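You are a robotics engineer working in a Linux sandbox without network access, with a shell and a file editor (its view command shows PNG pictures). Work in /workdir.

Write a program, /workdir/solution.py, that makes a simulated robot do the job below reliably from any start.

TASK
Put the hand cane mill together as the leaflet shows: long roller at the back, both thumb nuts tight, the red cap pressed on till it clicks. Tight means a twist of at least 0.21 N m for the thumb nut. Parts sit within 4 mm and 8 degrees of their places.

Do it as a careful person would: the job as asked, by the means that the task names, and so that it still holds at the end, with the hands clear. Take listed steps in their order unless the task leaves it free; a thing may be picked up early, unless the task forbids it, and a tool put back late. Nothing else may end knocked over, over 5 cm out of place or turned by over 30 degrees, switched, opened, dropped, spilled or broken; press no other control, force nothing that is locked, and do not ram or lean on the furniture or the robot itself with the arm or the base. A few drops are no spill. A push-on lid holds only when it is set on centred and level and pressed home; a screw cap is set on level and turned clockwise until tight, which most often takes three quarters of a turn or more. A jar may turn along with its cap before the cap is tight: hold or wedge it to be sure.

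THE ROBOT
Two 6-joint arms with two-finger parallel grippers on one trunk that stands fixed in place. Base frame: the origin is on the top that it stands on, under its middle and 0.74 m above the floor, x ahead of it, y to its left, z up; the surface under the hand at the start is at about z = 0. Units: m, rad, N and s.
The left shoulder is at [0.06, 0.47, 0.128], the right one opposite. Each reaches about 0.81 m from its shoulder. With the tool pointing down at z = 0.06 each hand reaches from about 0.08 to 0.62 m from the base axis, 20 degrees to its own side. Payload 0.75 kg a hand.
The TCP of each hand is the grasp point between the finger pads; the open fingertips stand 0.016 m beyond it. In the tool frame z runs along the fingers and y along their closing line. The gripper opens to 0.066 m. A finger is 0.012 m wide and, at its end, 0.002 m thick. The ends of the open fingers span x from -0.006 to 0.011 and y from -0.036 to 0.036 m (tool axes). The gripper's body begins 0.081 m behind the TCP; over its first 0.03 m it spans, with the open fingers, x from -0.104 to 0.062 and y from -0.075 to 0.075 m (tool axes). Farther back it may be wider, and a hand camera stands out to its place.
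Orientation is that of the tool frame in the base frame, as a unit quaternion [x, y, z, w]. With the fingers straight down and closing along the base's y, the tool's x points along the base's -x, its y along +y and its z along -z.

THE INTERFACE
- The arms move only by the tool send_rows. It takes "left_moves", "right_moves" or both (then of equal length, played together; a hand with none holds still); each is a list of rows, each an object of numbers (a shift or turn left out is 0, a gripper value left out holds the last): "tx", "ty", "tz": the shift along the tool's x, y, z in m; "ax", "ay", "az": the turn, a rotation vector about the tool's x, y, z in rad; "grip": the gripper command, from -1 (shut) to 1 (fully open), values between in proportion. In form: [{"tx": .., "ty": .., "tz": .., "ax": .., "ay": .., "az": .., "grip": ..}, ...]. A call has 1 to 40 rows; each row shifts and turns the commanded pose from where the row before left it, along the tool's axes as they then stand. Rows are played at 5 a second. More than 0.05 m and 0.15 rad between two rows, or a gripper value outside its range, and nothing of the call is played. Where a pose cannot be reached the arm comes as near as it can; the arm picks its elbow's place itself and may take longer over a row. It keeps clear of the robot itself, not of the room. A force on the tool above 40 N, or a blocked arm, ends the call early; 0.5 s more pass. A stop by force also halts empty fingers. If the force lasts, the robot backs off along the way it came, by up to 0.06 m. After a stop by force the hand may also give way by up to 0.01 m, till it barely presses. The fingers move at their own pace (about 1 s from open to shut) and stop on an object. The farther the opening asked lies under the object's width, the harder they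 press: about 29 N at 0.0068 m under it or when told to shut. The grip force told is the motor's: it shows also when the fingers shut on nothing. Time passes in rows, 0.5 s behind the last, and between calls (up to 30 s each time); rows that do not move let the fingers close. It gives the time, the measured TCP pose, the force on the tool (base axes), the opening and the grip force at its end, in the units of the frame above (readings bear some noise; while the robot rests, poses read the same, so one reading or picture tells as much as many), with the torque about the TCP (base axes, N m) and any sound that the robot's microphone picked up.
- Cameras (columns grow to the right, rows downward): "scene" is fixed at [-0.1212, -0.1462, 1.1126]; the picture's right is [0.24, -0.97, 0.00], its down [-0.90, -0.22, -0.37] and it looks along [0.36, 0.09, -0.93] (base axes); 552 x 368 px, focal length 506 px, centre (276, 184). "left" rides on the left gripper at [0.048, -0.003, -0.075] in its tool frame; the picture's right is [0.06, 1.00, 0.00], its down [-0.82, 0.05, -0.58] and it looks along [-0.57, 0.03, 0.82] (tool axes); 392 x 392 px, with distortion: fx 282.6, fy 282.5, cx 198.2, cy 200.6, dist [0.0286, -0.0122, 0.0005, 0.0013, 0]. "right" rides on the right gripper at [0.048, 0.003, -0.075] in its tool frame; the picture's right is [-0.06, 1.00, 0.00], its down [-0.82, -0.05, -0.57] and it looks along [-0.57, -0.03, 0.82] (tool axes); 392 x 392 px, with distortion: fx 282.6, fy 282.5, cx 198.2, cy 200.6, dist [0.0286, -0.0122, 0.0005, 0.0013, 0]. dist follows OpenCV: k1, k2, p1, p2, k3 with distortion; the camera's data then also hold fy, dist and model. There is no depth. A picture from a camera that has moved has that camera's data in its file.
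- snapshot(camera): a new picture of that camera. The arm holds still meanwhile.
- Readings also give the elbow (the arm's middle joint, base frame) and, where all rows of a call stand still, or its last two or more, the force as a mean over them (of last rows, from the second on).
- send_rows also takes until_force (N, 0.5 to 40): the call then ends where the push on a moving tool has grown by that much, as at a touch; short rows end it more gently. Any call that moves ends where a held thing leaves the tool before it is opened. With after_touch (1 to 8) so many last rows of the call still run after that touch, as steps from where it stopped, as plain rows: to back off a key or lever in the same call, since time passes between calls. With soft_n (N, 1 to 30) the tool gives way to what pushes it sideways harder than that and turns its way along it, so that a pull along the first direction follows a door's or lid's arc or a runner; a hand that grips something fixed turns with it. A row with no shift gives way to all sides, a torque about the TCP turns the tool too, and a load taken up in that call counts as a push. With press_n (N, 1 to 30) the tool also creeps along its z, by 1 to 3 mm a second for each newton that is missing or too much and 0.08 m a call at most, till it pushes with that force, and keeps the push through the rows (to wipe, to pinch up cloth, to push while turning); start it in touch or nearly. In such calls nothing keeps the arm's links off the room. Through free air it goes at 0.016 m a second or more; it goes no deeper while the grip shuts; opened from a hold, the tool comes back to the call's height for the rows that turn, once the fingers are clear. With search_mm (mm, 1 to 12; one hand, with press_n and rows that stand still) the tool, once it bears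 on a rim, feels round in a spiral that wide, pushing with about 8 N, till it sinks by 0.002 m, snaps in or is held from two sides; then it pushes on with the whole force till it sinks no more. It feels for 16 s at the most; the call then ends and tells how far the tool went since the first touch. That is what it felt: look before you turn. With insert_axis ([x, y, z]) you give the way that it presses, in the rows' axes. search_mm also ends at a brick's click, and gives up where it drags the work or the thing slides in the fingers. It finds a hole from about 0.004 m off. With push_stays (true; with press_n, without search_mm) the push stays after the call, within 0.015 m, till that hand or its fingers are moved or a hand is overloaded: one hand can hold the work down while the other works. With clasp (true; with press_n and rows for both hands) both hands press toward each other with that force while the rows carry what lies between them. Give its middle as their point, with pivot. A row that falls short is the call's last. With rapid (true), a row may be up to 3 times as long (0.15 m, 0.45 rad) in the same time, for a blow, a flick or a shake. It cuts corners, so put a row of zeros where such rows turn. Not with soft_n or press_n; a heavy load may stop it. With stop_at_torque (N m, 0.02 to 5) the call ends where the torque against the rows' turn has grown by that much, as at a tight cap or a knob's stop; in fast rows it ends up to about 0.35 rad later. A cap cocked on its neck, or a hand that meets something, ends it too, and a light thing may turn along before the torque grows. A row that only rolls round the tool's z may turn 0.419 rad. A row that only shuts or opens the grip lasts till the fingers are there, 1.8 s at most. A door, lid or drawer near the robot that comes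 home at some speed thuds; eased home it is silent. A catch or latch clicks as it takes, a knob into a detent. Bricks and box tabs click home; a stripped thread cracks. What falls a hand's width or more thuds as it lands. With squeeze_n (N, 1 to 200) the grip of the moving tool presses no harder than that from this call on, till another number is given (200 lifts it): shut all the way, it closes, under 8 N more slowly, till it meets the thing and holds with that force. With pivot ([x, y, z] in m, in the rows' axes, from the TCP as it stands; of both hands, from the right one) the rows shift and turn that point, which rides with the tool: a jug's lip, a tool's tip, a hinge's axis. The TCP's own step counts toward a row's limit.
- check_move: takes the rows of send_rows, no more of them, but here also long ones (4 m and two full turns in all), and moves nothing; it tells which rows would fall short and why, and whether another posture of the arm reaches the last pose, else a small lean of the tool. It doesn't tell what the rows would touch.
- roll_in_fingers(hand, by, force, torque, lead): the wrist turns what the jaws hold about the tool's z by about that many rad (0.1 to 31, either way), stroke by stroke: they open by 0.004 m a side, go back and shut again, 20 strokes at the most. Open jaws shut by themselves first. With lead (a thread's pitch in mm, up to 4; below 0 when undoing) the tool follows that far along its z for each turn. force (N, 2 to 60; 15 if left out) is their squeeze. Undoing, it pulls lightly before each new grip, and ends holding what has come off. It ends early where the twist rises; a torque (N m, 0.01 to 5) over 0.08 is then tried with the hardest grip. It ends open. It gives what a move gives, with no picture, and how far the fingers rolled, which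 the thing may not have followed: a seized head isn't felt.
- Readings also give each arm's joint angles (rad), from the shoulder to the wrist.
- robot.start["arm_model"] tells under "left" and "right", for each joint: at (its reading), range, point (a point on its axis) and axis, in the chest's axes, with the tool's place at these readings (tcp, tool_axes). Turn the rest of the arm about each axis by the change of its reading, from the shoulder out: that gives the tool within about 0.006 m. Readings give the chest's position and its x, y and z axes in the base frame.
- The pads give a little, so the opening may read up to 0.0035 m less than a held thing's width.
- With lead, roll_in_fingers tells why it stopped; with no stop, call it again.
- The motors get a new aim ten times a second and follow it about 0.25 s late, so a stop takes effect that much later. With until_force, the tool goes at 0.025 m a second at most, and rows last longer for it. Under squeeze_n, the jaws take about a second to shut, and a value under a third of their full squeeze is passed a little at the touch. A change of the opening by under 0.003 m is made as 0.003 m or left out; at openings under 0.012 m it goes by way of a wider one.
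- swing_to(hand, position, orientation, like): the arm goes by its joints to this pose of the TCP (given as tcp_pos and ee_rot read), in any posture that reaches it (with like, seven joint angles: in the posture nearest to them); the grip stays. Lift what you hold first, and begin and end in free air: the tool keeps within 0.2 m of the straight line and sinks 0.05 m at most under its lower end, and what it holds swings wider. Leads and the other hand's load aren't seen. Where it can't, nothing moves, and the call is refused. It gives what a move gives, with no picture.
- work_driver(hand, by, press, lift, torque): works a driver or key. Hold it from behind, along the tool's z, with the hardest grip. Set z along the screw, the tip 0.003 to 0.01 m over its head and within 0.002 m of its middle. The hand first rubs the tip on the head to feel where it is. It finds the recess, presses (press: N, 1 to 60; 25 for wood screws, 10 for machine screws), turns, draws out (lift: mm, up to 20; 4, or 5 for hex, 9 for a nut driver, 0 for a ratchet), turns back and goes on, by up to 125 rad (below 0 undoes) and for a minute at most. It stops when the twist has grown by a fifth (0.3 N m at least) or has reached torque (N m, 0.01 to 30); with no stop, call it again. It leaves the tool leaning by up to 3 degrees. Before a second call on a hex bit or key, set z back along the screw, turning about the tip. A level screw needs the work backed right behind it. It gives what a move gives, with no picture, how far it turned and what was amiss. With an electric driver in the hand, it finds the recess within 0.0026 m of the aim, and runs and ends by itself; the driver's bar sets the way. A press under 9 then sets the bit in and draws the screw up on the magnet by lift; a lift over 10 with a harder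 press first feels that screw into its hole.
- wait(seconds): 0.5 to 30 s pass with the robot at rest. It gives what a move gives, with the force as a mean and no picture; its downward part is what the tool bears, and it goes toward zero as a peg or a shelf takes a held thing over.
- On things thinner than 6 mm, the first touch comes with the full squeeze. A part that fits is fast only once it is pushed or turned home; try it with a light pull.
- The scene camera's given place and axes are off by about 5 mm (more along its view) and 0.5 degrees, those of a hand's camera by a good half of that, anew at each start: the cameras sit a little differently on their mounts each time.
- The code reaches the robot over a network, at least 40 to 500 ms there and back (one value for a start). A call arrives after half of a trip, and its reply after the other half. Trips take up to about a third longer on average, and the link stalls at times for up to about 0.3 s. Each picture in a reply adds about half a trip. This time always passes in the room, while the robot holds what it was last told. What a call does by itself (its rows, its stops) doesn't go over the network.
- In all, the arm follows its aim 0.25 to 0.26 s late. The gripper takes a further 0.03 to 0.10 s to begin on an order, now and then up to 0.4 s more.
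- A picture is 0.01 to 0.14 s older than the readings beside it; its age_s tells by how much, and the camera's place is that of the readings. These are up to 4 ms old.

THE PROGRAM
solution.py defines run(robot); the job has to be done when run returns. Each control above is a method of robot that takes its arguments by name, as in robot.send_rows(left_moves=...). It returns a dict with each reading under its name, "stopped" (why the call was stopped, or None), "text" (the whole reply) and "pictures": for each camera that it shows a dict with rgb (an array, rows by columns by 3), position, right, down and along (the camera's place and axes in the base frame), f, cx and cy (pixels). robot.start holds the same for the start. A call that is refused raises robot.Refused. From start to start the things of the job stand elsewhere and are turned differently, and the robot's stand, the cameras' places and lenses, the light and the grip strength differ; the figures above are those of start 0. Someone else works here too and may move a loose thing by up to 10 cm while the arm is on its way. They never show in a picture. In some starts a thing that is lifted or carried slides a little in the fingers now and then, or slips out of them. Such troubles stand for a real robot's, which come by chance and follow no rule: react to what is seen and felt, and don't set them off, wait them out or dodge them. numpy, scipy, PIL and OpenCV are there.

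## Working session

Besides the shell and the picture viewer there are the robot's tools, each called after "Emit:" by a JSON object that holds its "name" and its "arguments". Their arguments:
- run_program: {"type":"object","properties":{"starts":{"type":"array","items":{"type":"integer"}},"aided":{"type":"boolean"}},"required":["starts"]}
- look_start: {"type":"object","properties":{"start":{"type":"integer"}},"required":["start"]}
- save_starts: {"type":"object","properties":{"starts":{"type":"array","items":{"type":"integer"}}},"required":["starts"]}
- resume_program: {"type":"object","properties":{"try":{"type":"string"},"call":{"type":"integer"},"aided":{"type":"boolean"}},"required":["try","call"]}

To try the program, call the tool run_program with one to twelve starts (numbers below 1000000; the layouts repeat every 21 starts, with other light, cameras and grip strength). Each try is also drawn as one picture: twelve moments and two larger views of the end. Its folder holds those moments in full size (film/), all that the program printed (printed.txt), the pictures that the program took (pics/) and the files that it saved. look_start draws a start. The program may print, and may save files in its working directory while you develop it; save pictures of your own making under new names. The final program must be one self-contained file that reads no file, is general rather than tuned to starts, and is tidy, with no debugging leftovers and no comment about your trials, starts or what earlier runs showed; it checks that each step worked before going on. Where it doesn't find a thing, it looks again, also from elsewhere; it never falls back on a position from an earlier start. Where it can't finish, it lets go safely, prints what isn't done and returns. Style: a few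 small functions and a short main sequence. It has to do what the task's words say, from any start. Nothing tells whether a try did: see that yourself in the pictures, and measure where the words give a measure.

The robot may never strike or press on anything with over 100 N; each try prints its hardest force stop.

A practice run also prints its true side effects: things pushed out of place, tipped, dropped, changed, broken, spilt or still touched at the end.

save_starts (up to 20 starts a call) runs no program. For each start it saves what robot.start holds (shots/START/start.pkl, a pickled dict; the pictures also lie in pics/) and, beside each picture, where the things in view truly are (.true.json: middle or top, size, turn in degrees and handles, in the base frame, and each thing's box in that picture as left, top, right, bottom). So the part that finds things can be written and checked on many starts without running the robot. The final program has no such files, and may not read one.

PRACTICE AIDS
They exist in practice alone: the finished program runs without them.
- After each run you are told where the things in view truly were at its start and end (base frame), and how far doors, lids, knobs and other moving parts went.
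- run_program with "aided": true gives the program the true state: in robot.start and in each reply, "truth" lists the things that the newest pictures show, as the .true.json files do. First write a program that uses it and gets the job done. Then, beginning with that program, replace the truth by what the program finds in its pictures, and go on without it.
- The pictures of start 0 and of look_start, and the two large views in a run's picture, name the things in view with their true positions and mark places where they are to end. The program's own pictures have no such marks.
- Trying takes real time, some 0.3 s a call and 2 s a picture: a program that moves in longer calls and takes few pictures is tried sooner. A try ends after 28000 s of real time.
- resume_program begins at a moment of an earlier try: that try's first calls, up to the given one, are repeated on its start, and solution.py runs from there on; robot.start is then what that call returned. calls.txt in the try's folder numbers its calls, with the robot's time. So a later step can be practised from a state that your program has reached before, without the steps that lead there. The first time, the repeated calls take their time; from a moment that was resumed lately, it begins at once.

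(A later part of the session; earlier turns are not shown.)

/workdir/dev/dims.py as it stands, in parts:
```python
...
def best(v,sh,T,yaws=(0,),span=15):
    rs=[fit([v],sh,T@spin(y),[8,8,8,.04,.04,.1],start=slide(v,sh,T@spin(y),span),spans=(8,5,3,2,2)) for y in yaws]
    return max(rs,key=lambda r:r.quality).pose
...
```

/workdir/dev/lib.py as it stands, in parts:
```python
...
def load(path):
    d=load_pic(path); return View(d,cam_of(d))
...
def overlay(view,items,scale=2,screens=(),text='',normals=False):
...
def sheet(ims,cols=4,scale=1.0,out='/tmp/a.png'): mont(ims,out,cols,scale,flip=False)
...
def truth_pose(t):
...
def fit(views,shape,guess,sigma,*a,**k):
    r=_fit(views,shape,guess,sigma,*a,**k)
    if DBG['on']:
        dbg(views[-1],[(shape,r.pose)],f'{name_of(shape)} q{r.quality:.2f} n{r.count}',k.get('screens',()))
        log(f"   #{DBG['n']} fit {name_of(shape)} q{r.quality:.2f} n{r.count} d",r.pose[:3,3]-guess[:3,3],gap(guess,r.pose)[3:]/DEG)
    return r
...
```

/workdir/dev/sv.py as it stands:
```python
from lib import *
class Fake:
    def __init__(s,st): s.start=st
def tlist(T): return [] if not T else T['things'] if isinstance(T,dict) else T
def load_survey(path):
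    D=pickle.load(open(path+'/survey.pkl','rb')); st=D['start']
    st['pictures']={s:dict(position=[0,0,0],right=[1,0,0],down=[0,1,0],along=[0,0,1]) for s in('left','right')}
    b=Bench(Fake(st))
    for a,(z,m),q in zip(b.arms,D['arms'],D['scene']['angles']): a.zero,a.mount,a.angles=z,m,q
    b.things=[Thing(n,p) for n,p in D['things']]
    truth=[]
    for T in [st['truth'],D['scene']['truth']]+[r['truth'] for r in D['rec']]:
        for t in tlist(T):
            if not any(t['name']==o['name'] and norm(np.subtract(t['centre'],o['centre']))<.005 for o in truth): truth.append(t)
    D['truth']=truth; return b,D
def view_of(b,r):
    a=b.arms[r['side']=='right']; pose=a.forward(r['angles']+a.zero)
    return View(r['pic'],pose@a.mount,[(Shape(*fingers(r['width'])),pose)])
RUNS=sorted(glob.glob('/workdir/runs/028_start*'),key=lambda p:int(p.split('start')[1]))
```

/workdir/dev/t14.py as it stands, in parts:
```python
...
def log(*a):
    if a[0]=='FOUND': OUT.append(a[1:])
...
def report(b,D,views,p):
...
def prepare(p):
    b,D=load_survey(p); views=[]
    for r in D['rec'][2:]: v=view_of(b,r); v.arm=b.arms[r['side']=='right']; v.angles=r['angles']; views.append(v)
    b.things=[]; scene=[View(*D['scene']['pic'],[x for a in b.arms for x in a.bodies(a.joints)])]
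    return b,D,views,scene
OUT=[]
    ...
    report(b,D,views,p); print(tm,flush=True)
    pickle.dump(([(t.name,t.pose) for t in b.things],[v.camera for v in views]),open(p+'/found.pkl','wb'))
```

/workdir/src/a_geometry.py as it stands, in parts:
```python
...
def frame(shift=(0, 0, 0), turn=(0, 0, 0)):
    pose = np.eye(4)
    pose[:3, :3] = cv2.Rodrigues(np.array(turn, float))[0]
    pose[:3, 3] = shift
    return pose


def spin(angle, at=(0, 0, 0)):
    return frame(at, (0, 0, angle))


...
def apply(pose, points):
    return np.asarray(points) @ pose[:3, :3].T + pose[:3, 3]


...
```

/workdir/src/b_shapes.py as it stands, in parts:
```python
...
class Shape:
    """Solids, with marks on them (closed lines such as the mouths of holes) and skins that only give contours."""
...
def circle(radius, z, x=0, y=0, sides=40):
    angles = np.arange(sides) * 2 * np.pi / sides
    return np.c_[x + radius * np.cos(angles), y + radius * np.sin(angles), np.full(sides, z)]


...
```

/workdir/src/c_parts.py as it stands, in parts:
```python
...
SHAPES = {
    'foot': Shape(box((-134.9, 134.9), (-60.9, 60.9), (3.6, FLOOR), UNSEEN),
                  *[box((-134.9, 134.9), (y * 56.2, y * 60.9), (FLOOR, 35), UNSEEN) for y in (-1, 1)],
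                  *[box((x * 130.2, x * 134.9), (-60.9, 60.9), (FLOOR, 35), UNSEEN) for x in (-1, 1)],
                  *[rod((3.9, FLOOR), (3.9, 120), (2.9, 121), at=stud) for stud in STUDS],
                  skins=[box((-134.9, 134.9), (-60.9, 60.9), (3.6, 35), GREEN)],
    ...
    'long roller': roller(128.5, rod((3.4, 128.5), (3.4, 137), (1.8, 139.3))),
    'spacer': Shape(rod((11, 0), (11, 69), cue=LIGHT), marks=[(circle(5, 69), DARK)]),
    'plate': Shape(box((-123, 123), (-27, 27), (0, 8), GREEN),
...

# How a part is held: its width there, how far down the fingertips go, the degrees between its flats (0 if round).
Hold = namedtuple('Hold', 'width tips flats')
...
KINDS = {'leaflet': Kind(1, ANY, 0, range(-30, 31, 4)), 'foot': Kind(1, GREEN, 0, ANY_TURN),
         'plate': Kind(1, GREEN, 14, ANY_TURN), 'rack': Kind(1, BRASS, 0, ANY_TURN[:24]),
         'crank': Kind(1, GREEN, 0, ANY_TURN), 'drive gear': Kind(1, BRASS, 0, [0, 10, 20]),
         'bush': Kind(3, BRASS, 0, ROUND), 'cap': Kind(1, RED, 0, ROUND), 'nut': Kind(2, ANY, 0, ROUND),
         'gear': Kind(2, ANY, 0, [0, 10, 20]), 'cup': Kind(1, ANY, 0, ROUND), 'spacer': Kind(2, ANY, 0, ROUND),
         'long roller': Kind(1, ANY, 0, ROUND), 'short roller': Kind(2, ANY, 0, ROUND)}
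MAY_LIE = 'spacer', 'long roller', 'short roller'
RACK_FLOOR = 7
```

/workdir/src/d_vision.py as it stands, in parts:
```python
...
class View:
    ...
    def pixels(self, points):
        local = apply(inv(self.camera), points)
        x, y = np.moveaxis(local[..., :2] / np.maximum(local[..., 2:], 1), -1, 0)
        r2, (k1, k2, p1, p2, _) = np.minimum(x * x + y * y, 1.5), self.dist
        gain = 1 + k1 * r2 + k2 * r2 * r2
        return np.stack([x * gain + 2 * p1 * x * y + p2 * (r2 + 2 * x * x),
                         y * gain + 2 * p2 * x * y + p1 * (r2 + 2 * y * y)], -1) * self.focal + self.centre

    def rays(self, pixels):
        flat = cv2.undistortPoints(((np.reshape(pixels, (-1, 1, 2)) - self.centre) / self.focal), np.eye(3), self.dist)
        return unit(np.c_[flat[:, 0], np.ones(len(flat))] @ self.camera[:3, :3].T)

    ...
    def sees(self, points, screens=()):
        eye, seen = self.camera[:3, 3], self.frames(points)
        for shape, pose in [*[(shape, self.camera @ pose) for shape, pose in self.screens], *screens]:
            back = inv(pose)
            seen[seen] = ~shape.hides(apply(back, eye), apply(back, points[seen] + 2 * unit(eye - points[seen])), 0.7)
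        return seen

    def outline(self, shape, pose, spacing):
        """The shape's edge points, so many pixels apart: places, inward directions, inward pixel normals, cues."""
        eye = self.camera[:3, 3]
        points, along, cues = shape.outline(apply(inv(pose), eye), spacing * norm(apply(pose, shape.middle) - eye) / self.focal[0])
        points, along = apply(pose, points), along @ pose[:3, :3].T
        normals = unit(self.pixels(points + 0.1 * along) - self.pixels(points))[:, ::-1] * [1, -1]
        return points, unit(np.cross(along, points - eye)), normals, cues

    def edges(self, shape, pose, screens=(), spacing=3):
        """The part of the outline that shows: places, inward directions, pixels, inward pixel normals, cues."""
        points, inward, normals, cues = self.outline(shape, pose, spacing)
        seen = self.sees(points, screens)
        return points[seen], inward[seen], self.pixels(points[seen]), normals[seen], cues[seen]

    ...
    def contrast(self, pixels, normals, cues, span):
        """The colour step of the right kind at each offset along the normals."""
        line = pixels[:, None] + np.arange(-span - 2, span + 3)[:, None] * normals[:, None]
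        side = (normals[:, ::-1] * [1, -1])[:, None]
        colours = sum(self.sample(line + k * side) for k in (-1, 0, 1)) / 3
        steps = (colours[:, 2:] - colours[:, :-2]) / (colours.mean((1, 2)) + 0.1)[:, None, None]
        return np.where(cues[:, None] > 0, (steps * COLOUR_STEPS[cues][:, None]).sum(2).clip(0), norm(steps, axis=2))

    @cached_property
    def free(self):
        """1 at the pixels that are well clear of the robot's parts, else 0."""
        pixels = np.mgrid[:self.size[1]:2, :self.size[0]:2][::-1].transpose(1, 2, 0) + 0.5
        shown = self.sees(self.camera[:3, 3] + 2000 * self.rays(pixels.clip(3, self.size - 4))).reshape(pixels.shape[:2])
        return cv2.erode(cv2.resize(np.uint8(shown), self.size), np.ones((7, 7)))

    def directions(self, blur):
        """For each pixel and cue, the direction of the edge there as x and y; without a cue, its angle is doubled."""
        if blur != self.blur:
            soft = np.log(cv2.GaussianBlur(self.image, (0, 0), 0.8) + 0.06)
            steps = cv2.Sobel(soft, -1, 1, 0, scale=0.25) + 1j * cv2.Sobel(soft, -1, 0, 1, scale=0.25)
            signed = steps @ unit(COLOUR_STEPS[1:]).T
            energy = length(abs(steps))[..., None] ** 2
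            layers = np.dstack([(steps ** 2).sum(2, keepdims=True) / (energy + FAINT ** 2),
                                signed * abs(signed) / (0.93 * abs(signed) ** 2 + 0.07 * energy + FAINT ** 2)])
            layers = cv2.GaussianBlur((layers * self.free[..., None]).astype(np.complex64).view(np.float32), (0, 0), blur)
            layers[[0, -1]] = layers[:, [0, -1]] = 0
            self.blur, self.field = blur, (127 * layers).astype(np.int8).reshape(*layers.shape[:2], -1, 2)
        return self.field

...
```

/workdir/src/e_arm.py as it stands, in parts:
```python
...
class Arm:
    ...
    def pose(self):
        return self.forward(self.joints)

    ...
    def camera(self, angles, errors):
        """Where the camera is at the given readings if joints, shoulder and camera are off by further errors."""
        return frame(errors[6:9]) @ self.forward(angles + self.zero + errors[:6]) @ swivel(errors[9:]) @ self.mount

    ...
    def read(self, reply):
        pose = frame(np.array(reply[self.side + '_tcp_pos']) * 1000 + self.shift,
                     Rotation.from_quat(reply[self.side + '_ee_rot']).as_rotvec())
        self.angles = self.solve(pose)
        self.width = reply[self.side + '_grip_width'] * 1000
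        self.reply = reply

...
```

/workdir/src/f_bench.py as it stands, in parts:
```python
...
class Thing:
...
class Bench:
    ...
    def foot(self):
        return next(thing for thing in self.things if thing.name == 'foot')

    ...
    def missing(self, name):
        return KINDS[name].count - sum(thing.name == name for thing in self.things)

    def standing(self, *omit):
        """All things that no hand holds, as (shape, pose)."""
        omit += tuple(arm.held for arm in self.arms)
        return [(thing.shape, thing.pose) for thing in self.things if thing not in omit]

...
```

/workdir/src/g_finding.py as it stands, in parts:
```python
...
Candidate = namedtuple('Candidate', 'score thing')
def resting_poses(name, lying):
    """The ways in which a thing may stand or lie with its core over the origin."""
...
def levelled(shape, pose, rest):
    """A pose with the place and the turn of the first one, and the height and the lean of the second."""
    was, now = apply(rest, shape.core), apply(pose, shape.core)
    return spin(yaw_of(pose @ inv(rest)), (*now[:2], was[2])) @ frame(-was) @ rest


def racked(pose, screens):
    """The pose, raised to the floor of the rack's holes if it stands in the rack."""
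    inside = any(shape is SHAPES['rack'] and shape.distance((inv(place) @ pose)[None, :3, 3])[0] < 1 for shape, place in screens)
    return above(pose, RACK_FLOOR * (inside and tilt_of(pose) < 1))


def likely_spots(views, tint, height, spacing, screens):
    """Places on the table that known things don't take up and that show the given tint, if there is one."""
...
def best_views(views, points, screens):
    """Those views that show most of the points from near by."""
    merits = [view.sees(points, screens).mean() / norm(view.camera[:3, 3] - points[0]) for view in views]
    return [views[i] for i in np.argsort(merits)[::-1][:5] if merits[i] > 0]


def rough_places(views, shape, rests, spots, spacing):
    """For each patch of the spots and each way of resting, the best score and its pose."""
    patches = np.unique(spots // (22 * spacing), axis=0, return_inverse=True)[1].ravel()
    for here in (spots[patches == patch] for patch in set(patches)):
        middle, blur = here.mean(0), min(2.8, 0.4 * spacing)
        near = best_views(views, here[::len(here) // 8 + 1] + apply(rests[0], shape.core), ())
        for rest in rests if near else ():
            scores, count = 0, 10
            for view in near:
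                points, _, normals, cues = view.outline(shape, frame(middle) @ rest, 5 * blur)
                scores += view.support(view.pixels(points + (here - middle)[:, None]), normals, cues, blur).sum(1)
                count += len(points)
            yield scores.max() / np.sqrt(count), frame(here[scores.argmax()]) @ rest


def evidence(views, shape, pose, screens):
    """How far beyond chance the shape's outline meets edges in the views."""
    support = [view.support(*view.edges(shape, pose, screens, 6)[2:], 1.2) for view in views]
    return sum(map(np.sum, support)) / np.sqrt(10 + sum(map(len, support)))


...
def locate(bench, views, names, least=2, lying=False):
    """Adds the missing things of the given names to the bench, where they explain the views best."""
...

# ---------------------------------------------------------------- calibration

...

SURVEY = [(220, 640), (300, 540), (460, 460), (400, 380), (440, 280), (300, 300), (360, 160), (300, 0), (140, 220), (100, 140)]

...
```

```bash
cd /workdir/dev && cat > t21.py <<'E'
from t14 import *
ims=[]
for arg in sys.argv[1:]:
    i,name,x,y=arg.split(','); p=RUNS[int(i)]
    b,D,views,scene=prepare(p); T,C=pickle.load(open(p+'/stage.pkl','rb'))
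    for v,c in zip(views,C): v.camera=c
    b.things=[Thing(n,P) for n,P in T]; screens=b.standing()+FIXTURES; sh=SHAPES[name]
    TT=[truth_pose(t) for t in D['truth']]; off=b.foot.pose@inv([P for n,P in TT if n=='foot'][0])
    P=off@min((P for n,P in TT if n==name),key=lambda P:norm(P[:2,3]-[float(x),float(y)])); core=apply(P,sh.core)
    near=best_views(views,core+circle(20,0,sides=6),screens)
    P=fit(near,sh,P,(6,6,1,.008,.008,.15),frame(core),spans=(5,4,3,2),screens=screens).pose
    print(arg,len(near),evidence(near,sh,P,screens),[round(float(evidence([v],sh,P,screens)),1) for v in near])
    for v in (near+near[-1:]*5)[:5]:
        u=v.pixels(core[None])[0]
        for items in ([],[(sh,P)]):
            im=overlay(v,items,3,screens)[::-1,::-1]; im=cv2.getRectSubPix(np.ascontiguousarray(im),(240,240),tuple(map(float,(u+.5)*3))); ims.append(im[::-1,::-1].copy())
sheet(ims,10,0.7)
E
OMP_NUM_THREADS=1 python3 t21.py 4,spacer,394,582 7,spacer,184,-1 8,spacer,239,535 11,spacer,410,-36 5,spacer,351,-100 1,gear,306,-666
```

```text
4,spacer,394,582 5 1.4424791709447138 [2.6, 1.5, -1.0, -0.7, -0.3]
7,spacer,184,-1 5 3.535039504358451 [1.7, 1.3, 2.0, 2.1, -0.1]
8,spacer,239,535 5 1.752359432971647 [4.4, -0.7, -0.1, -0.8, -1.5]
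11,spacer,410,-36 5 2.95067713042109 [2.6, 0.5, 0.9, 1.9, -0.2]
5,spacer,351,-100 5 3.058128019131758 [1.0, -1.4, 3.1, 1.2, 2.2]
1,gear,306,-666 5 3.26563432434001 [2.3, 1.9, 0.9, 0.6, 0.3]
```

View /tmp/a.png

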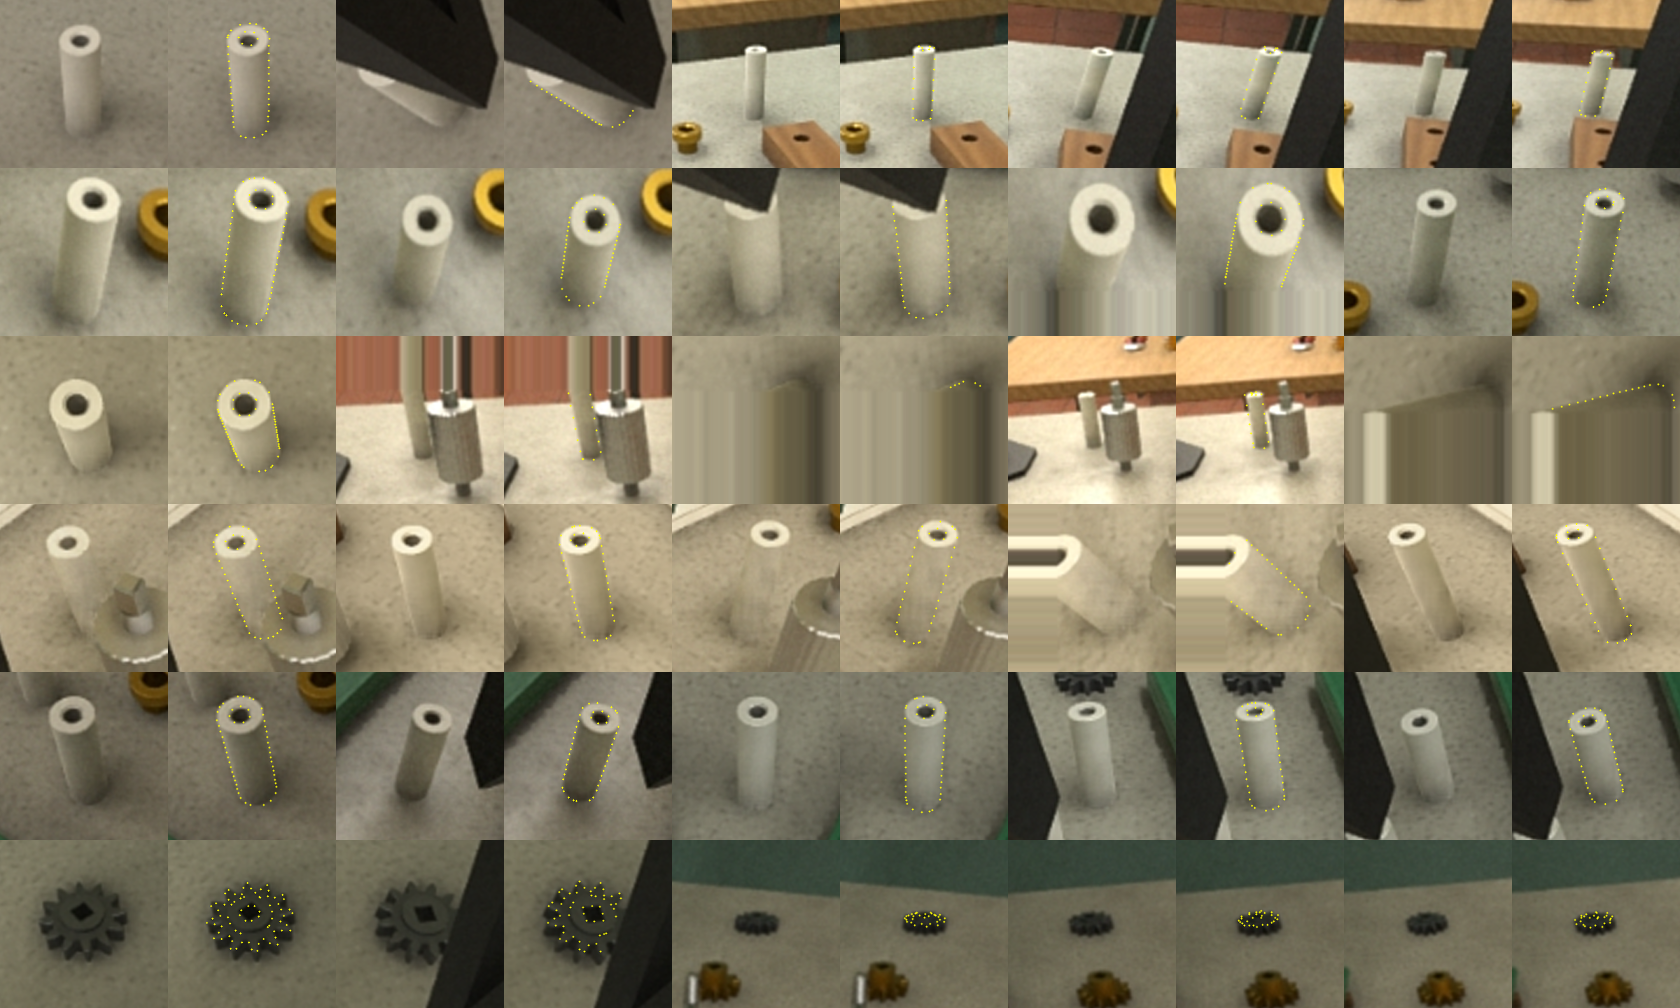

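```bash
cd /workdir && python3 - <<'E'
p='src/c_parts.py'; s=open(p).read()
s=s.replace("Shape(rod((11, 0), (11, 69), cue=LIGHT), marks=[(circle(5, 69), DARK)])","Shape(rod((11, 0), (11, 69)), marks=[(circle(11, 69), LIGHT), (circle(5, 69), DARK)])")
open(p,'w').write(s)
p='src/g_finding.py'; s=open(p).read()
s=s.replace("[::-1][:5] if merits[i] > 0]","[::-1][:5] if merits[i] > 0.4 * max(merits)]")
s=s.replace("SURVEY = [(220, 640), (300, 540),","SURVEY = [(220, 640), (380, 620), (300, 540),")
open(p,'w').write(s)
E
cd dev; cat > t20.py <<'E'
from t14 import *
import t14
for p in [RUNS[i] for i in map(int,sys.argv[1:])]:
    b,D,views,scene=prepare(p); T,C=pickle.load(open(p+'/stage.pkl','rb')); t14.OUT[:]=[0,0]
    for v,c in zip(views,C): v.camera=c
    b.things=[Thing(n,P) for n,P in T]; t0=time.time()
    locate(b,views,list(KINDS),4); t1=time.time(); t14.OUT[2:]=[o for o in t14.OUT[2:] if o[1]>4]+[('||',0,[],[])]; KINDS['||']=KINDS['cap']
    locate(b,views,list(KINDS)[:-1],2.5,True); report(b,D,views,p); print(round(t1-t0),round(time.time()-t1),flush=True); del KINDS['||']
    pickle.dump(([(t.name,t.pose) for t in b.things],[v.camera for v in views]),open(p+'/found.pkl','wb'))
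E
export OMP_NUM_THREADS=1 OPENBLAS_NUM_THREADS=1; (python3 t20.py 0 1 2 3 4 5 > /tmp/o1 2>&1 &  python3 t20.py 6 7 8 9 10 11 > /tmp/o2 2>&1; wait); cat /tmp/o1 /tmp/o2 | sed -E 's/ (nu|cu)[0-9./]+//g'
```

```text
_start0 20 err [2.7 4.6] [4.5 1.5]  | ge4.5/1.7/4.5 sp10.3/3.5/10.3 sp4.6/3.5/4.6 lo7.2/5.5/6.3 sh5.9/3.1/5.9 ||0/0.0/0.0 ge3.9/1.4/1.6 sh4.6/2.4/0.0
42 42
_start1 20 err [2.4 0.8] [0.6 0.8]  MISSING short roller[225. 257.  22.] MISSING gear[ 306. -666.    0.] | ge4.5/2.2/4.5 sp9.5/3.8/9.5 sp9.1/3.8/9.1 sh6.3/2.2/6.3 ||0/0.0/0.0 ge2.6/1.9/0.0 lo5.6/2.6/5.0 sh3.1/2.7/2.6
39 74
_start3 20 err [ 0.9 -0.2] [1.1 0.7]  | ge4.8/2.2/4.8 sp8.5/2.8/8.5 sp5.8/2.8/5.8 lo7.7/7.0/6.6 sh7.0/3.0/7.0 ||0/0.0/0.0 ge2.9/1.9/2.6 sh4.4/3.0/0.0
44 43
_start5 20 err [ 3.9 -1.1] [1.3 0.6]  MISSING long roller[566. 262.   0.] MISSING short roller[316.  73.  22.] | ge5.8/2.3/5.8 ge5.3/2.3/5.3 sp9.3/3.6/9.3 sp7.0/3.6/7.0 sh7.8/3.2/7.8 sh6.5/3.2/6.5 ||0/0.0/0.0 lo6.2/3.1/0.0
42 32
_start7 20 err [1.8 0.6] [0.8 0.6]  MISSING spacer[545. 380.  10.] | ge5.3/2.4/5.3 ge4.4/2.4/4.4 sp5.1/2.5/5.1 lo7.4/6.6/7.0 sh6.7/4.1/6.7 ||0/0.0/0.0 sp4.0/3.4/2.8 sh5.8/2.9/3.1
37 43
_start8 20 err [-1.6 -0.1] [0.8 0.6]  | ge6.9/2.4/6.9 ge4.6/2.4/4.6 sp9.0/3.5/9.0 sp8.3/3.5/8.3 lo6.3/6.3/5.3 sh9.5/3.5/9.5 ||0/0.0/0.0 sh6.9/3.3/0.0
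47 35
start10 20 err [ 0.8 -1.5] [1.3 0.7]  | ge5.9/2.3/5.9 ge6.2/2.3/6.2 sp10.4/2.8/10.4 sp8.6/2.8/8.6 sh6.3/2.6/6.3 ||0/0.0/0.0 lo5.8/4.6/5.1 sh5.4/2.7/4.6
43 61
start13 20 err [ 2.6 -2.7] [0.8 0.7]  | ge6.6/2.0/6.6 sp8.1/3.1/8.1 sp7.5/3.1/7.5 sh7.4/2.9/7.4 ||0/0.0/0.0 ge3.2/1.9/2.9 lo7.3/4.0/6.6 sh3.9/2.9/3.9
36 72
start17 20 err [-3.6  1. ] [2.4 1. ]  | ge6.8/1.8/6.8 ge5.6/1.8/5.6 sp4.8/3.0/4.8 sp8.4/3.0/8.4 lo6.9/6.9/6.7 sh7.7/6.7/7.7 sh7.1/6.7/7.1 ||0/0.0/0.0
42 0
start18 20 err [4.5 2.8] [2.3 1.5]  | ge5.3/2.1/5.3 ge5.0/2.1/5.0 sp8.8/2.9/8.8 sp8.6/2.9/8.6 lo8.3/8.3/7.4 sh9.0/6.2/9.0 sh6.2/6.2/6.2 ||0/0.0/0.0
42 0
start19 20 err [ 4.4 -5.8] [4.7 2. ]  | ge7.4/2.1/7.4 sp7.4/2.4/7.4 sp6.8/2.4/6.8 lo7.1/5.8/6.7 sh6.1/3.6/6.1 ||0/0.0/0.0 ge3.9/2.0/2.1 sh6.6/3.0/0.0
43 41
start20 20 err [2.7 1.5] [1.6 1. ]  | ge5.6/1.6/5.6 sp8.9/3.1/8.9 sp6.4/3.1/6.4 lo8.5/7.0/7.8 sh7.4/7.0/7.4 sh7.0/7.0/7.0 ||0/0.0/0.0 ge3.9/1.3/0.0
38 12
```

```bash
cd /workdir/dev && cat > t21.py <<'E'
from t14 import *
ims=[]
for arg in sys.argv[1:]:
    i,name,x,y=arg.split(','); p=RUNS[int(i)]
    b,D,views,scene=prepare(p); T,C=pickle.load(open(p+'/stage.pkl','rb'))
    for v,c in zip(views,C): v.camera=c
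    b.things=[Thing(n,P) for n,P in T]; screens=b.standing()+FIXTURES; sh=SHAPES[name]
    TT=[truth_pose(t) for t in D['truth']]; off=b.foot.pose@inv([P for n,P in TT if n=='foot'][0])
    P=off@min((P for n,P in TT if n==name),key=lambda P:norm(apply(P,sh.middle)[:2]-[float(x),float(y)])); core=apply(P,sh.core)
    near=best_views(views,core+circle(20,0,sides=6),screens); m=frame(apply(P,sh.middle))
    P=max((fit(near,sh,m@spin(a)@inv(m)@P,(6,6,1,.008,.008,.15),frame(core),spans=(5,4,3,2),screens=screens).pose for a in np.arange(24)*15*DEG),key=lambda P:evidence(near,sh,P,screens))
    print(arg,len(near),evidence(near,sh,P,screens),[round(float(evidence([v],sh,P,screens)),1) for v in near],P[:3,3],P[:3,2])
    for v in (near+near[-1:]*5)[:5]:
        u=v.pixels(core[None])[0]
        for items in ([],[(sh,P)]):
            im=overlay(v,items,3,screens)[::-1,::-1]; im=cv2.getRectSubPix(np.ascontiguousarray(im),(330,330),tuple(map(float,(u+.5)*3))); ims.append(im[::-1,::-1].copy())
sheet(ims,10,0.55)
E
OMP_NUM_THREADS=1 python3 t21.py "1,short roller,224,205" 4,spacer,544,414 "7,short roller,469,311" "3,short roller,366,60" "2,short roller,462,328"
```

```text
1,short roller,224,205 4 5.0779770583981545 [3.8, 2.3, 1.9, 1.1] [276.66 205.73  21.94] [-1.    0.01 -0.  ]
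4,spacer,544,414 5 5.0932514131711795 [3.8, 3.5, 0.9, 0.8, 0.4] [581.93 416.13  10.26] [-1.   -0.03  0.  ]
7,short roller,469,311 3 3.9322604704120208 [2.1, 2.0, 2.3] [468.25 258.71  21.77] [ 0.06  1.   -0.  ]
3,short roller,366,60 5 6.5333357447971 [4.2, 3.0, 2.2, 2.2, 2.1] [382.9  107.16  22.62] [-0.25 -0.97  0.  ]
2,short roller,462,328 3 4.610672546247826 [2.9, 2.3, 2.4] [409.73 325.67  21.37] [ 1.    0.07 -0.  ]
```

View /tmp/a.png

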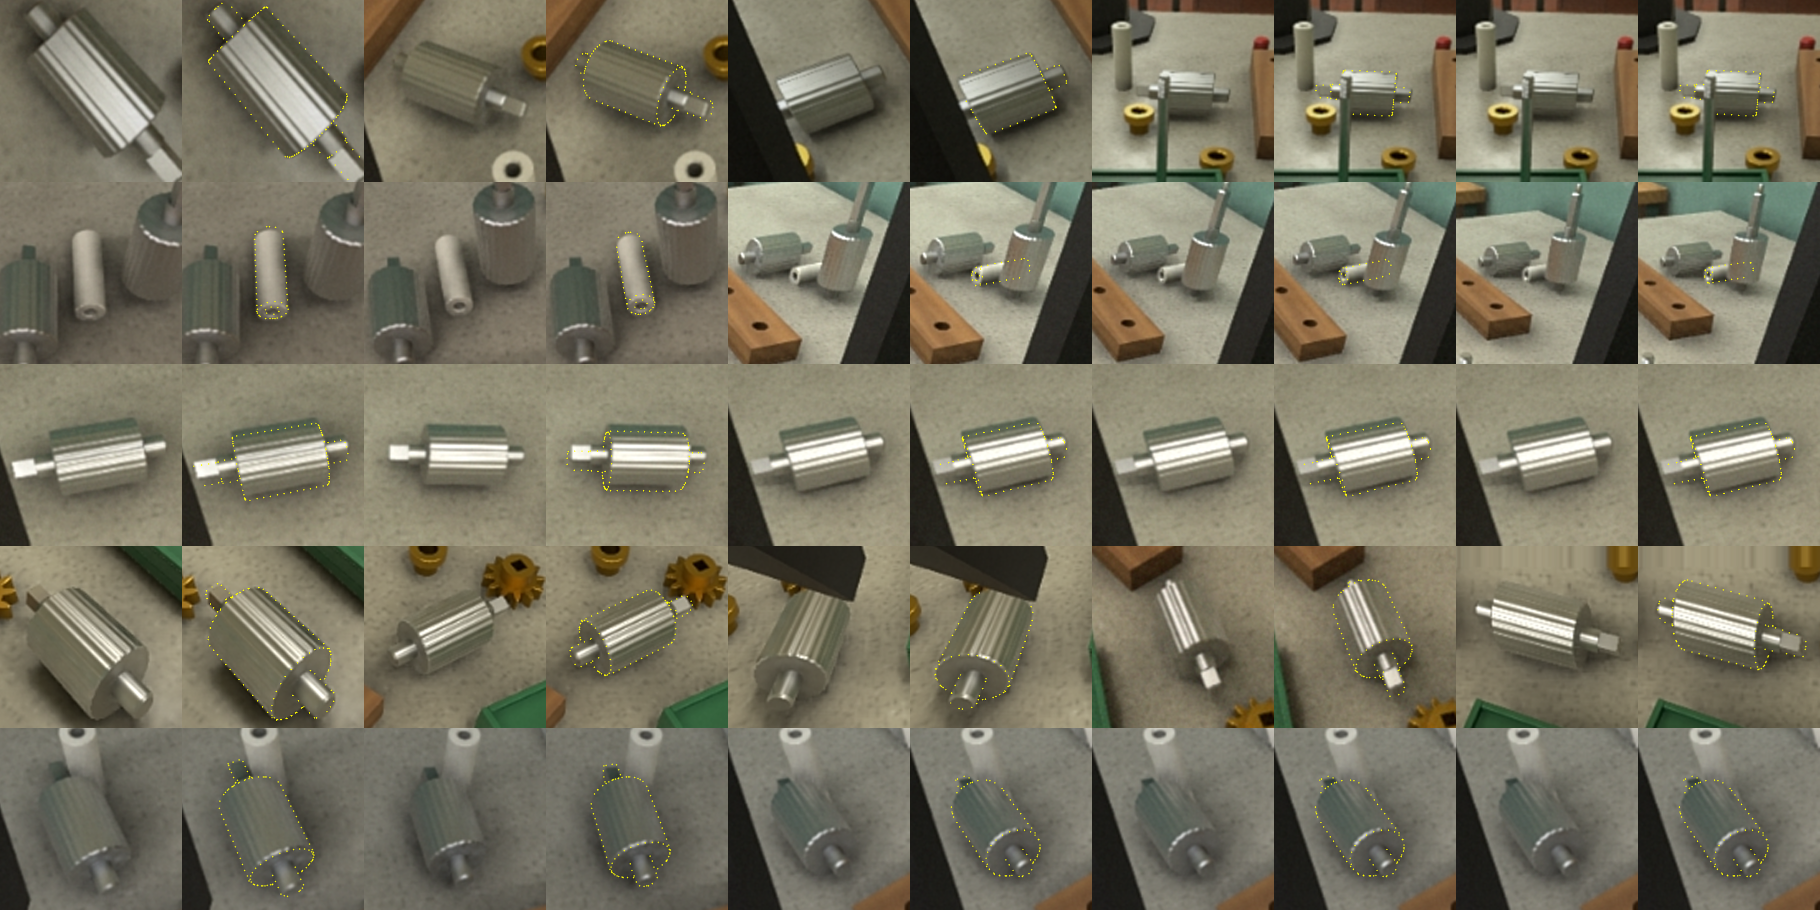

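```bash
cd /workdir && python3 - <<'E'
p='src/g_finding.py'; s=open(p).read()
old=s[s.index("def rough_places("):s.index("# ---------------------------------------------------------------- calibration")]
new='''def best_spot(views, shape, rest, spots, blur):
    """The score and the pose of the spot at which a shape that rests in a given way meets the most edges."""
    middle, scores, count = spots.mean(0), np.zeros(len(spots)), 10
    for view in views:
        points, _, normals, cues = view.outline(shape, frame(middle) @ rest, 5 * blur)
        scores += view.support(view.pixels(points + (spots - middle)[:, None]), normals, cues, blur).sum(1)
        count += len(points)
    return scores.max() / np.sqrt(count), frame(spots[scores.argmax()]) @ rest


def rough_poses(views, name, rests, spacing, screens):
    """The most promising poses of a thing anywhere on the table, three at one place at the most."""
    shape, core, scored, kept = SHAPES[name], apply(rests[0], SHAPES[name].core), [], []
    spots = likely_spots(views, KINDS[name].tint, core[2], spacing, screens)
    patches = np.unique(spots // (22 * spacing), axis=0, return_inverse=True)[1].ravel()
    for here in (spots[patches == patch] for patch in set(patches)):
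        near = best_views(views, here[::len(here) // 8 + 1] + core, ())
        scored += [best_spot(near, shape, rest, here, min(2.8, 0.4 * spacing)) for rest in rests if near]
    for _, pose in sorted(scored, key=lambda entry: -entry[0]):
        rivals = [other for other in kept if norm(apply(other, shape.core) - apply(pose, shape.core)) < 25]
        if len(kept) < 16 and len(rivals) < 3 and all(abs(gap(pose, other)) @ [1, 1, 1, 20, 20, 20] > 9 for other in rivals):
            kept.append(pose)
    return kept


def evidence(views, shape, pose, screens):
    """How far beyond chance the shape's outline meets edges in the views."""
    support = [view.support(*view.edges(shape, pose, screens, 6)[2:], 1.2) for view in views]
    return sum(map(np.sum, support)) / np.sqrt(10 + sum(map(len, support)))


def candidates(views, name, lying, screens):
    """The places at which a thing, standing or lying, fits the views best."""
    shape = SHAPES[name]
    spacing = max(5 if lying else 3, round(shape.radius / 21))
    for rest in rough_poses(views, name, resting_poses(name, lying), spacing, screens):
        rest, spot = racked(rest, screens), apply(rest, shape.core) * [1, 1, 0]
        near = best_views(views, apply(rest, shape.core) + circle(20, 0, sides=6), screens)
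        if lying:
            spots = spot + np.mgrid[-8:9:2, -8:9:2, :1].reshape(3, -1).T
            rest = max((best_spot(near, shape, spin(turn * DEG) @ frame(-spot) @ rest, spots, 1.2) for turn in (-8, -4, 0, 4, 8)),
                       key=lambda entry: entry[0])[1]
        pose = fit(near, shape, rest, (2 * spacing, 2 * spacing, spacing / 3, .008, .008, .15), frame(apply(rest, shape.core)),
                   spans=(3, 2) if lying else (min(8, spacing + 2), 4, 3, 2), screens=screens).pose
        yield Candidate(evidence(near, shape, pose, screens), Thing(name, levelled(shape, pose, rest)))


def assign(wanted, found):
    """The best candidate for each of the wanted names, no two at one place."""
    places = [[] for _ in wanted]
    for candidate in sorted(found, key=lambda candidate: -candidate.score):
        place = next((place for place in places if place and norm((place[0].thing.middle - candidate.thing.middle)[:2]) < 30), None)
        places.append([candidate]) if place is None else place.append(candidate)
    table = [[next((candidate for candidate in place if candidate.thing.name == name), Candidate(0, None)) for place in places]
             for name in wanted]
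    scores = np.array([[candidate.score for candidate in row] for row in table])
    for row, column in zip(*linear_sum_assignment(scores, maximize=True)):
        log('FOUND', wanted[row], round(scores[row, column], 1), np.sort(scores[row])[::-1][:4], np.sort(scores[:, column])[::-1][:4])
    return [table[row][column] for row, column in zip(*linear_sum_assignment(scores, maximize=True))]


def locate(bench, views, names):
    """Adds the missing things of the given names to the bench, where they explain the views best."""
    wanted = [name for name in names for _ in range(bench.missing(name))]
    if not wanted:
        return
    screens = [(thing.shape, thing.pose) for thing in bench.things if thing.name in KINDS] + FIXTURES
    found = [candidate for name in set(wanted) for candidate in candidates(views, name, False, screens)]
    weak = {name for name, candidate in zip(wanted, assign(wanted, found)) if candidate.score < 4.7}
    for family in MAY_LIE:
        for name in family & set(wanted) if family & weak else ():
            found += candidates(views, name, True, screens)
    bench.things += [candidate.thing for candidate in assign(wanted, found) if candidate.score > 2.7]


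'''
s=s.replace(old,new)
open(p,'w').write(s)
p='src/c_parts.py'; s=open(p).read()
s=s.replace("MAY_LIE = 'spacer', 'long roller', 'short roller'","MAY_LIE = {'spacer'}, {'long roller', 'short roller'}")
open(p,'w').write(s)
E
cd dev; cat > t20.py <<'E'
from t14 import *
import t14
for p in [RUNS[i] for i in map(int,sys.argv[1:])]:
    b,D,views,scene=prepare(p); T,C=pickle.load(open(p+'/stage.pkl','rb')); t14.OUT[:]=[0,0]
    for v,c in zip(views,C): v.camera=c
    b.things=[Thing(n,P) for n,P in T]; t0=time.time()
    locate(b,views,list(KINDS)); t14.OUT[2:]=t14.OUT[-10:]; report(b,D,views,p); print(round(time.time()-t0),[(t.name,t.middle.round(),t.pose[:2,2].round(2)) for t in b.things if t.lying],flush=True)
    pickle.dump(([(t.name,t.pose) for t in b.things],[v.camera for v in views]),open(p+'/found.pkl','wb'))
E
export OMP_NUM_THREADS=1 OPENBLAS_NUM_THREADS=1; (timeout 570 python3 t20.py 0 1 2 3 4 5 > /tmp/o1 2>&1 &  timeout 570 python3 t20.py 6 7 8 9 10 11 > /tmp/o2 2>&1; wait); cat /tmp/o1 /tmp/o2 | sed -E 's/ (nu|cu)[0-9./]+//g;s/array//g'
```

```text
_start0 20 err [2.7 4.6] [4.5 1.5]  | ge4.5/1.7/4.5 ge3.9/1.7/4.0 sp10.3/3.6/10.3 sp4.6/3.6/4.6 lo7.2/5.5/6.3 sh5.9/4.7/5.9 sh4.7/4.7/4.7
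109 [('short roller', ([431., -45.,  22.]), ([-0.01,  1.  ]))]
_start1 19 err [2.4 0.8] [0.6 0.8]  MISSING short roller[225. 257.  22.] MISSING gear[ 306. -666.    0.] | ge4.5/2.2/4.5 ge2.6/2.2/2.6 sp9.5/3.8/9.5 sp9.1/3.8/9.1 lo5.6/5.6/5.0 sh6.3/3.1/6.3 sh3.1/3.1/3.1
99 [('long roller', ([440., 249.,  22.]), ([ 1., -0.]))]
_start3 20 err [ 0.9 -0.2] [1.1 0.7]  | ge4.8/2.3/4.8 ge2.9/2.3/4.4 sp8.5/2.8/8.5 sp5.8/2.8/5.8 lo7.7/7.0/6.6 sh7.0/4.4/7.0 sh4.4/4.4/4.4
98 [('short roller', ([456., 329.,  22.]), ([1.  , 0.07]))]
_start5 20 err [ 4.1 -1.2] [1.5 0.7]  | ge5.8/2.3/5.8 ge5.3/2.3/5.3 sp9.3/3.6/9.3 sp7.0/3.6/7.0 lo6.8/6.8/6.5 sh7.8/6.5/7.8 sh6.5/6.5/6.5
92 [('short roller', ([371.,  63.,  22.]), ([-0.25, -0.97]))]
_start7 20 err [1.8 0.6] [0.8 0.6]  MISSING spacer[545. 380.  10.] | ge5.3/2.4/5.3 ge4.4/2.4/4.4 sp5.1/3.9/5.1 sp4.0/3.9/4.0 lo7.4/6.6/7.0 sh6.0/6.0/6.0 sh6.7/6.0/6.7
88 [('spacer', ([515., 178.,  11.]), ([0.07, 1.  ])), ('short roller', ([502., 459.,  22.]), ([1.  , 0.07]))]
_start8 20 err [-1.6 -0.1] [0.8 0.6]  | ge6.9/2.4/6.9 ge4.6/2.4/4.6 sp9.0/3.5/9.0 sp8.3/3.5/8.3 lo6.3/6.3/5.3 sh9.5/5.3/9.5 sh6.9/5.3/6.9
78 [('short roller', ([280.,  93.,  22.]), ([-1., -0.]))]
start10 20 err [ 0.8 -1.5] [1.3 0.7]  | ge5.9/2.3/5.9 ge6.2/2.3/6.2 sp10.4/2.8/10.4 sp8.6/2.8/8.6 lo5.5/5.5/5.0 sh6.3/5.0/6.3 sh5.5/5.0/5.5
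97 [('long roller', ([493., 434.,  22.]), ([ 0.94, -0.35])), ('short roller', ([614., 446.,  22.]), ([ 1.  , -0.08]))]
start13 20 err [ 2.6 -2.7] [0.8 0.7]  | ge6.6/2.0/6.6 ge3.2/2.0/3.2 sp8.1/3.1/8.1 sp7.5/3.1/7.5 lo7.3/6.8/6.7 sh7.4/5.0/7.4 sh5.0/5.0/5.0
93 [('long roller', ([504., 116.,  22.]), ([1.  , 0.03])), ('short roller', ([475., 304.,  22.]), ([0.06, 1.  ]))]
start17 20 err [-3.6  1. ] [2.4 1. ]  | ge6.8/1.8/6.8 ge5.6/1.8/5.6 sp4.8/3.0/4.8 sp8.4/3.0/8.4 lo6.9/6.9/6.7 sh7.7/6.7/7.7 sh7.1/6.7/7.1
44 []
start18 20 err [4.5 2.8] [2.3 1.5]  | ge5.3/2.1/5.3 ge5.0/2.1/5.0 sp8.8/2.9/8.8 sp8.6/2.9/8.6 lo8.3/8.3/7.4 sh9.0/6.2/9.0 sh6.2/6.2/6.2
45 []
start19 20 err [ 4.4 -5.8] [4.7 2. ]  | ge3.9/2.2/4.1 ge7.4/2.2/7.4 sp7.4/2.4/7.4 sp6.8/2.4/6.8 lo7.1/5.8/6.7 sh6.7/6.1/6.7 sh6.1/6.1/6.1
95 [('short roller', ([286., 320.,  22.]), ([-1.  ,  0.06]))]
start20 20 err [2.7 1.5] [1.6 1. ]  | ge5.6/1.6/5.6 ge3.9/1.6/3.9 sp8.9/3.1/8.9 sp6.4/3.1/6.4 lo8.5/7.0/7.8 sh7.4/7.0/7.4 sh7.0/7.0/7.0
43 []
```

```bash
cd /workdir/dev && cat > t22.py <<'E'
from t14 import *
for arg in sys.argv[1:]:
    i,name,x,y=arg.split(','); p=RUNS[int(i)]; xy=np.array([float(x),float(y)])
    b,D,views,scene=prepare(p); T,C=pickle.load(open(p+'/stage.pkl','rb'))
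    for v,c in zip(views,C): v.camera=c
    b.things=[Thing(n,P) for n,P in T]; screens=b.standing()+FIXTURES; shape=SHAPES[name]; rests=resting_poses(name,True); spacing=5; core=apply(rests[0],shape.core); scored=[]
    spots = likely_spots(views, KINDS[name].tint, core[2], spacing, screens); print(np.sort(norm(spots[:,:2]-xy,axis=1))[:3])
    patches = np.unique(spots // (22 * spacing), axis=0, return_inverse=True)[1].ravel()
    for here in (spots[patches == patch] for patch in set(patches)):
        near = best_views(views, here[::len(here) // 8 + 1] + core, ())
        scored += [(*best_spot(near, shape, rest, here, 2),len(near)) for rest in rests if near]
    scored.sort(key=lambda e:-e[0])
    for k,(s,P,n) in enumerate(scored[:300]):
        c=apply(P,shape.core)
        if k<30 or norm(c[:2]-xy)<20: print(f'{k}:{s:.1f}({c[0]:.0f},{c[1]:.0f})v{n}','***' if norm(c[:2]-xy)<20 else '',end=' ')
    print()
E
OMP_NUM_THREADS=1 python3 t22.py "1,short roller,231,206" 4,spacer,546,415
```

```text
[1.41 4.12 4.12]
0:2.5(170,-550)v3  1:2.4(170,-550)v3  2:2.1(80,55)v5  3:2.1(440,250)v5  4:1.9(440,250)v5  5:1.8(195,-475)v3  6:1.8(440,255)v5  7:1.8(195,-475)v3  8:1.7(440,260)v5  9:1.7(180,540)v2  10:1.7(80,55)v5  11:1.7(465,5)v5  12:1.7(195,480)v2  13:1.7(435,255)v5  14:1.7(455,15)v5  15:1.7(75,50)v5  16:1.7(435,250)v5  17:1.6(40,610)v1  18:1.6(435,250)v5  19:1.6(170,185)v5  20:1.6(435,255)v5  21:1.6(180,540)v2  22:1.6(175,190)v5  23:1.6(200,130)v5  24:1.6(195,475)v2  25:1.6(440,250)v5  26:1.6(155,-640)v2  27:1.6(170,550)v2  28:1.5(155,-635)v2  29:1.5(435,245)v5  55:1.4(230,220)v5 *** 76:1.3(230,220)v5 *** 
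[1.  4.  5.1]
0:2.8(140,100)v5  1:2.6(520,175)v5  2:2.5(530,-110)v5  3:2.3(530,-115)v5  4:2.1(140,100)v5  5:2.1(360,330)v5  6:2.1(215,-5)v5  7:2.1(525,55)v5  8:2.1(355,-625)v3  9:2.0(210,-5)v5  10:2.0(535,-165)v5  11:2.0(360,445)v5  12:2.0(300,95)v5  13:2.0(515,440)v5  14:1.9(530,-110)v5  15:1.9(285,160)v5  16:1.9(110,215)v5  17:1.9(535,-115)v5  18:1.9(235,5)v5  19:1.9(550,415)v4 *** 20:1.8(240,10)v5  21:1.8(360,460)v5  22:1.8(545,415)v5 *** 23:1.8(525,40)v5  24:1.8(535,-110)v5  25:1.8(235,415)v5  26:1.8(295,95)v5  27:1.8(120,190)v5  28:1.7(125,165)v5  29:1.7(520,180)v5  35:1.7(545,405)v5 *** 36:1.6(550,405)v4 *** 46:1.6(545,420)v5 *** 92:1.3(550,415)v4 *** 215:1.0(545,410)v5 *** 287:0.8(555,400)v4 *** 
```

```bash
cd /workdir && python3 - <<'E'
p='src/d_vision.py'; s=open(p).read()
old=s[s.index("    @cached_property\n    def free"):s.index("    def directions(")]
new='''    def clear_of(self, screens):
        """1 at the pixels that are well clear of the robot's parts and the screens, else 0."""
        pixels = np.mgrid[:self.size[1]:3, :self.size[0]:3][::-1].transpose(1, 2, 0) + 1.0
        far = self.camera[:3, 3] + 2000 * self.rays(pixels.clip(3, self.size - 4))
        return cv2.erode(cv2.resize(np.uint8(self.sees(far, screens)).reshape(pixels.shape[:2]), self.size), np.ones((7, 7)))

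    @cached_property
    def free(self):
        return self.clear_of(())

    def without(self, screens):
        """The same view with no edges where the screens are."""
        twin = copy.copy(self)
        twin.free, twin.blur = self.clear_of(screens), None
        return twin

'''
s=s.replace(old,new)
open(p,'w').write(s)
p='src/g_finding.py'; s=open(p).read()
s=s.replace('''    for family in MAY_LIE:
        for name in family & set(wanted) if family & weak else ():
            found += candidates(views, name, True, screens)
''','''    for family in MAY_LIE:
        for name in family & set(wanted) if family & weak else ():
            found += candidates([view.without(screens) for view in views], name, True, screens)
''')
s=s.replace("scored += [best_spot(near, shape, rest","scored += [best_spot(near, LOOKS[name], rest")
s=s.replace("yield Candidate(evidence(near, shape, pose, screens)","yield Candidate(evidence(near, LOOKS[name], pose, screens)")
open(p,'w').write(s)
p='src/c_parts.py'; s=open(p).read()
s=s.replace('''# How a part is held''','''# A roller's flutes help to tell it from other things, though not to fix its place.
FLUTES = [(np.array([point, point + [0, 0, 45]]), ANY) for point in circle(22.1, 23, sides=8)]
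LOOKS = SHAPES | {name: Shape(*SHAPES[name].solids, marks=SHAPES[name].marks + FLUTES) for name in ('short roller', 'long roller')}

# How a part is held''')
open(p,'w').write(s)
E
cd dev; export OMP_NUM_THREADS=1 OPENBLAS_NUM_THREADS=1; (python3 t20.py 0 1 2 3 4  > /tmp/o1 2>&1 &  python3 t20.py 5 6 7 8 10 > /tmp/o2 2>&1; wait); cat /tmp/o1 /tmp/o2 | sed -E 's/ (nu|cu)[0-9./]+//g;s/array//g'
```

```text
_start0 20 err [2.7 4.6] [4.5 1.5]  | ge3.9/1.7/3.9 ge4.5/1.7/4.5 sp10.3/3.5/10.3 sp4.6/3.5/4.6 lo7.6/7.6/7.2 sh5.5/5.5/5.5 sh7.9/5.5/7.9
110 [('short roller', ([431., -45.,  22.]), ([ 0.05, -1.  ]))]
_start1 19 err [2.4 0.8] [0.6 0.8]  MISSING gear[ 306. -666.    0.] | ge4.5/2.2/4.5 ge2.6/2.2/2.6 sp9.1/3.8/9.1 sp9.5/3.8/9.5 lo7.9/6.9/7.6 sh7.2/6.4/7.2 sh6.4/6.4/6.4
109 [('long roller', ([440., 249.,  22.]), ([ 1., -0.])), ('short roller', ([231., 212.,  22.]), ([-1.  ,  0.09]))]
_start3 20 err [ 0.9 -0.2] [1.1 0.7]  | ge4.8/2.3/4.8 ge2.9/2.3/4.4 sp8.5/2.8/8.5 sp5.8/2.8/5.8 lo8.9/8.3/7.7 sh6.0/6.0/6.0 sh8.3/6.0/8.3
102 [('short roller', ([456., 329.,  22.]), ([-1.  , -0.04]))]
_start5 20 err [ 4.1 -1.2] [1.5 0.7]  | ge5.8/2.3/5.8 ge5.3/2.3/5.3 sp9.3/3.6/9.3 sp7.0/3.6/7.0 lo7.4/8.0/7.0 sh8.2/7.0/8.2 sh10.0/7.0/10.0
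101 [('short roller', ([371.,  63.,  22.]), ([-0.25, -0.97]))]
_start7 20 err [1.8 0.6] [0.8 0.6]  MISSING spacer[545. 380.  10.] | ge5.3/2.4/5.3 ge4.4/2.4/4.4 sp3.5/3.5/3.5 sp5.1/3.5/5.1 lo8.1/8.1/7.8 sh9.1/7.8/9.1 sh7.8/7.8/7.8
106 [('short roller', ([503., 459.,  22.]), ([1.  , 0.03]))]
_start8 20 err [-1.8  0. ] [0.3 0.4]  MISSING long roller[387. 179.   7.] MISSING short roller[329. 356.   0.] | ge6.9/2.4/6.9 ge4.6/2.4/4.6 sp9.0/3.4/9.0 sp8.3/3.4/8.3 lo8.9/8.9/9.5 sh8.7/8.7/8.7 sh11.2/8.7/11.2
103 [('short roller', ([280.,  93.,  22.]), ([-1., -0.]))]
start10 20 err [ 0.8 -1.5] [1.3 0.7]  | ge6.2/2.3/6.2 ge5.9/2.3/5.9 sp10.4/2.8/10.4 sp8.6/2.8/8.6 lo8.6/8.3/8.2 sh8.5/7.1/8.5 sh7.1/7.1/7.1
106 [('long roller', ([493., 434.,  22.]), ([ 0.94, -0.35])), ('short roller', ([615., 445.,  22.]), ([ 1.  , -0.05]))]
start13 20 err [ 2.6 -2.7] [0.8 0.7]  | ge3.3/2.0/3.3 ge6.6/2.0/6.6 sp8.1/3.1/8.1 sp7.5/3.1/7.5 lo9.5/9.3/9.0 sh9.2/8.4/9.2 sh8.4/8.4/8.4
95 [('long roller', ([504., 116.,  22.]), ([1.  , 0.03])), ('short roller', ([475., 304.,  22.]), ([0.06, 1.  ]))]
start17 20 err [-3.6  1. ] [2.4 1. ]  | ge5.6/1.8/5.6 ge6.7/1.8/6.7 sp8.4/3.0/8.4 sp4.8/3.0/4.8 lo9.0/8.4/8.8 sh8.6/8.5/8.6 sh8.5/8.5/8.5
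39 []
start19 20 err [ 4.4 -5.8] [4.7 2. ]  | ge3.9/2.2/4.1 ge7.4/2.2/7.4 sp6.8/2.3/6.8 sp7.4/2.3/7.4 lo7.7/8.0/7.5 sh10.7/7.5/10.7 sh8.2/7.5/8.2
100 [('short roller', ([286., 320.,  22.]), ([-1.  ,  0.06]))]
```

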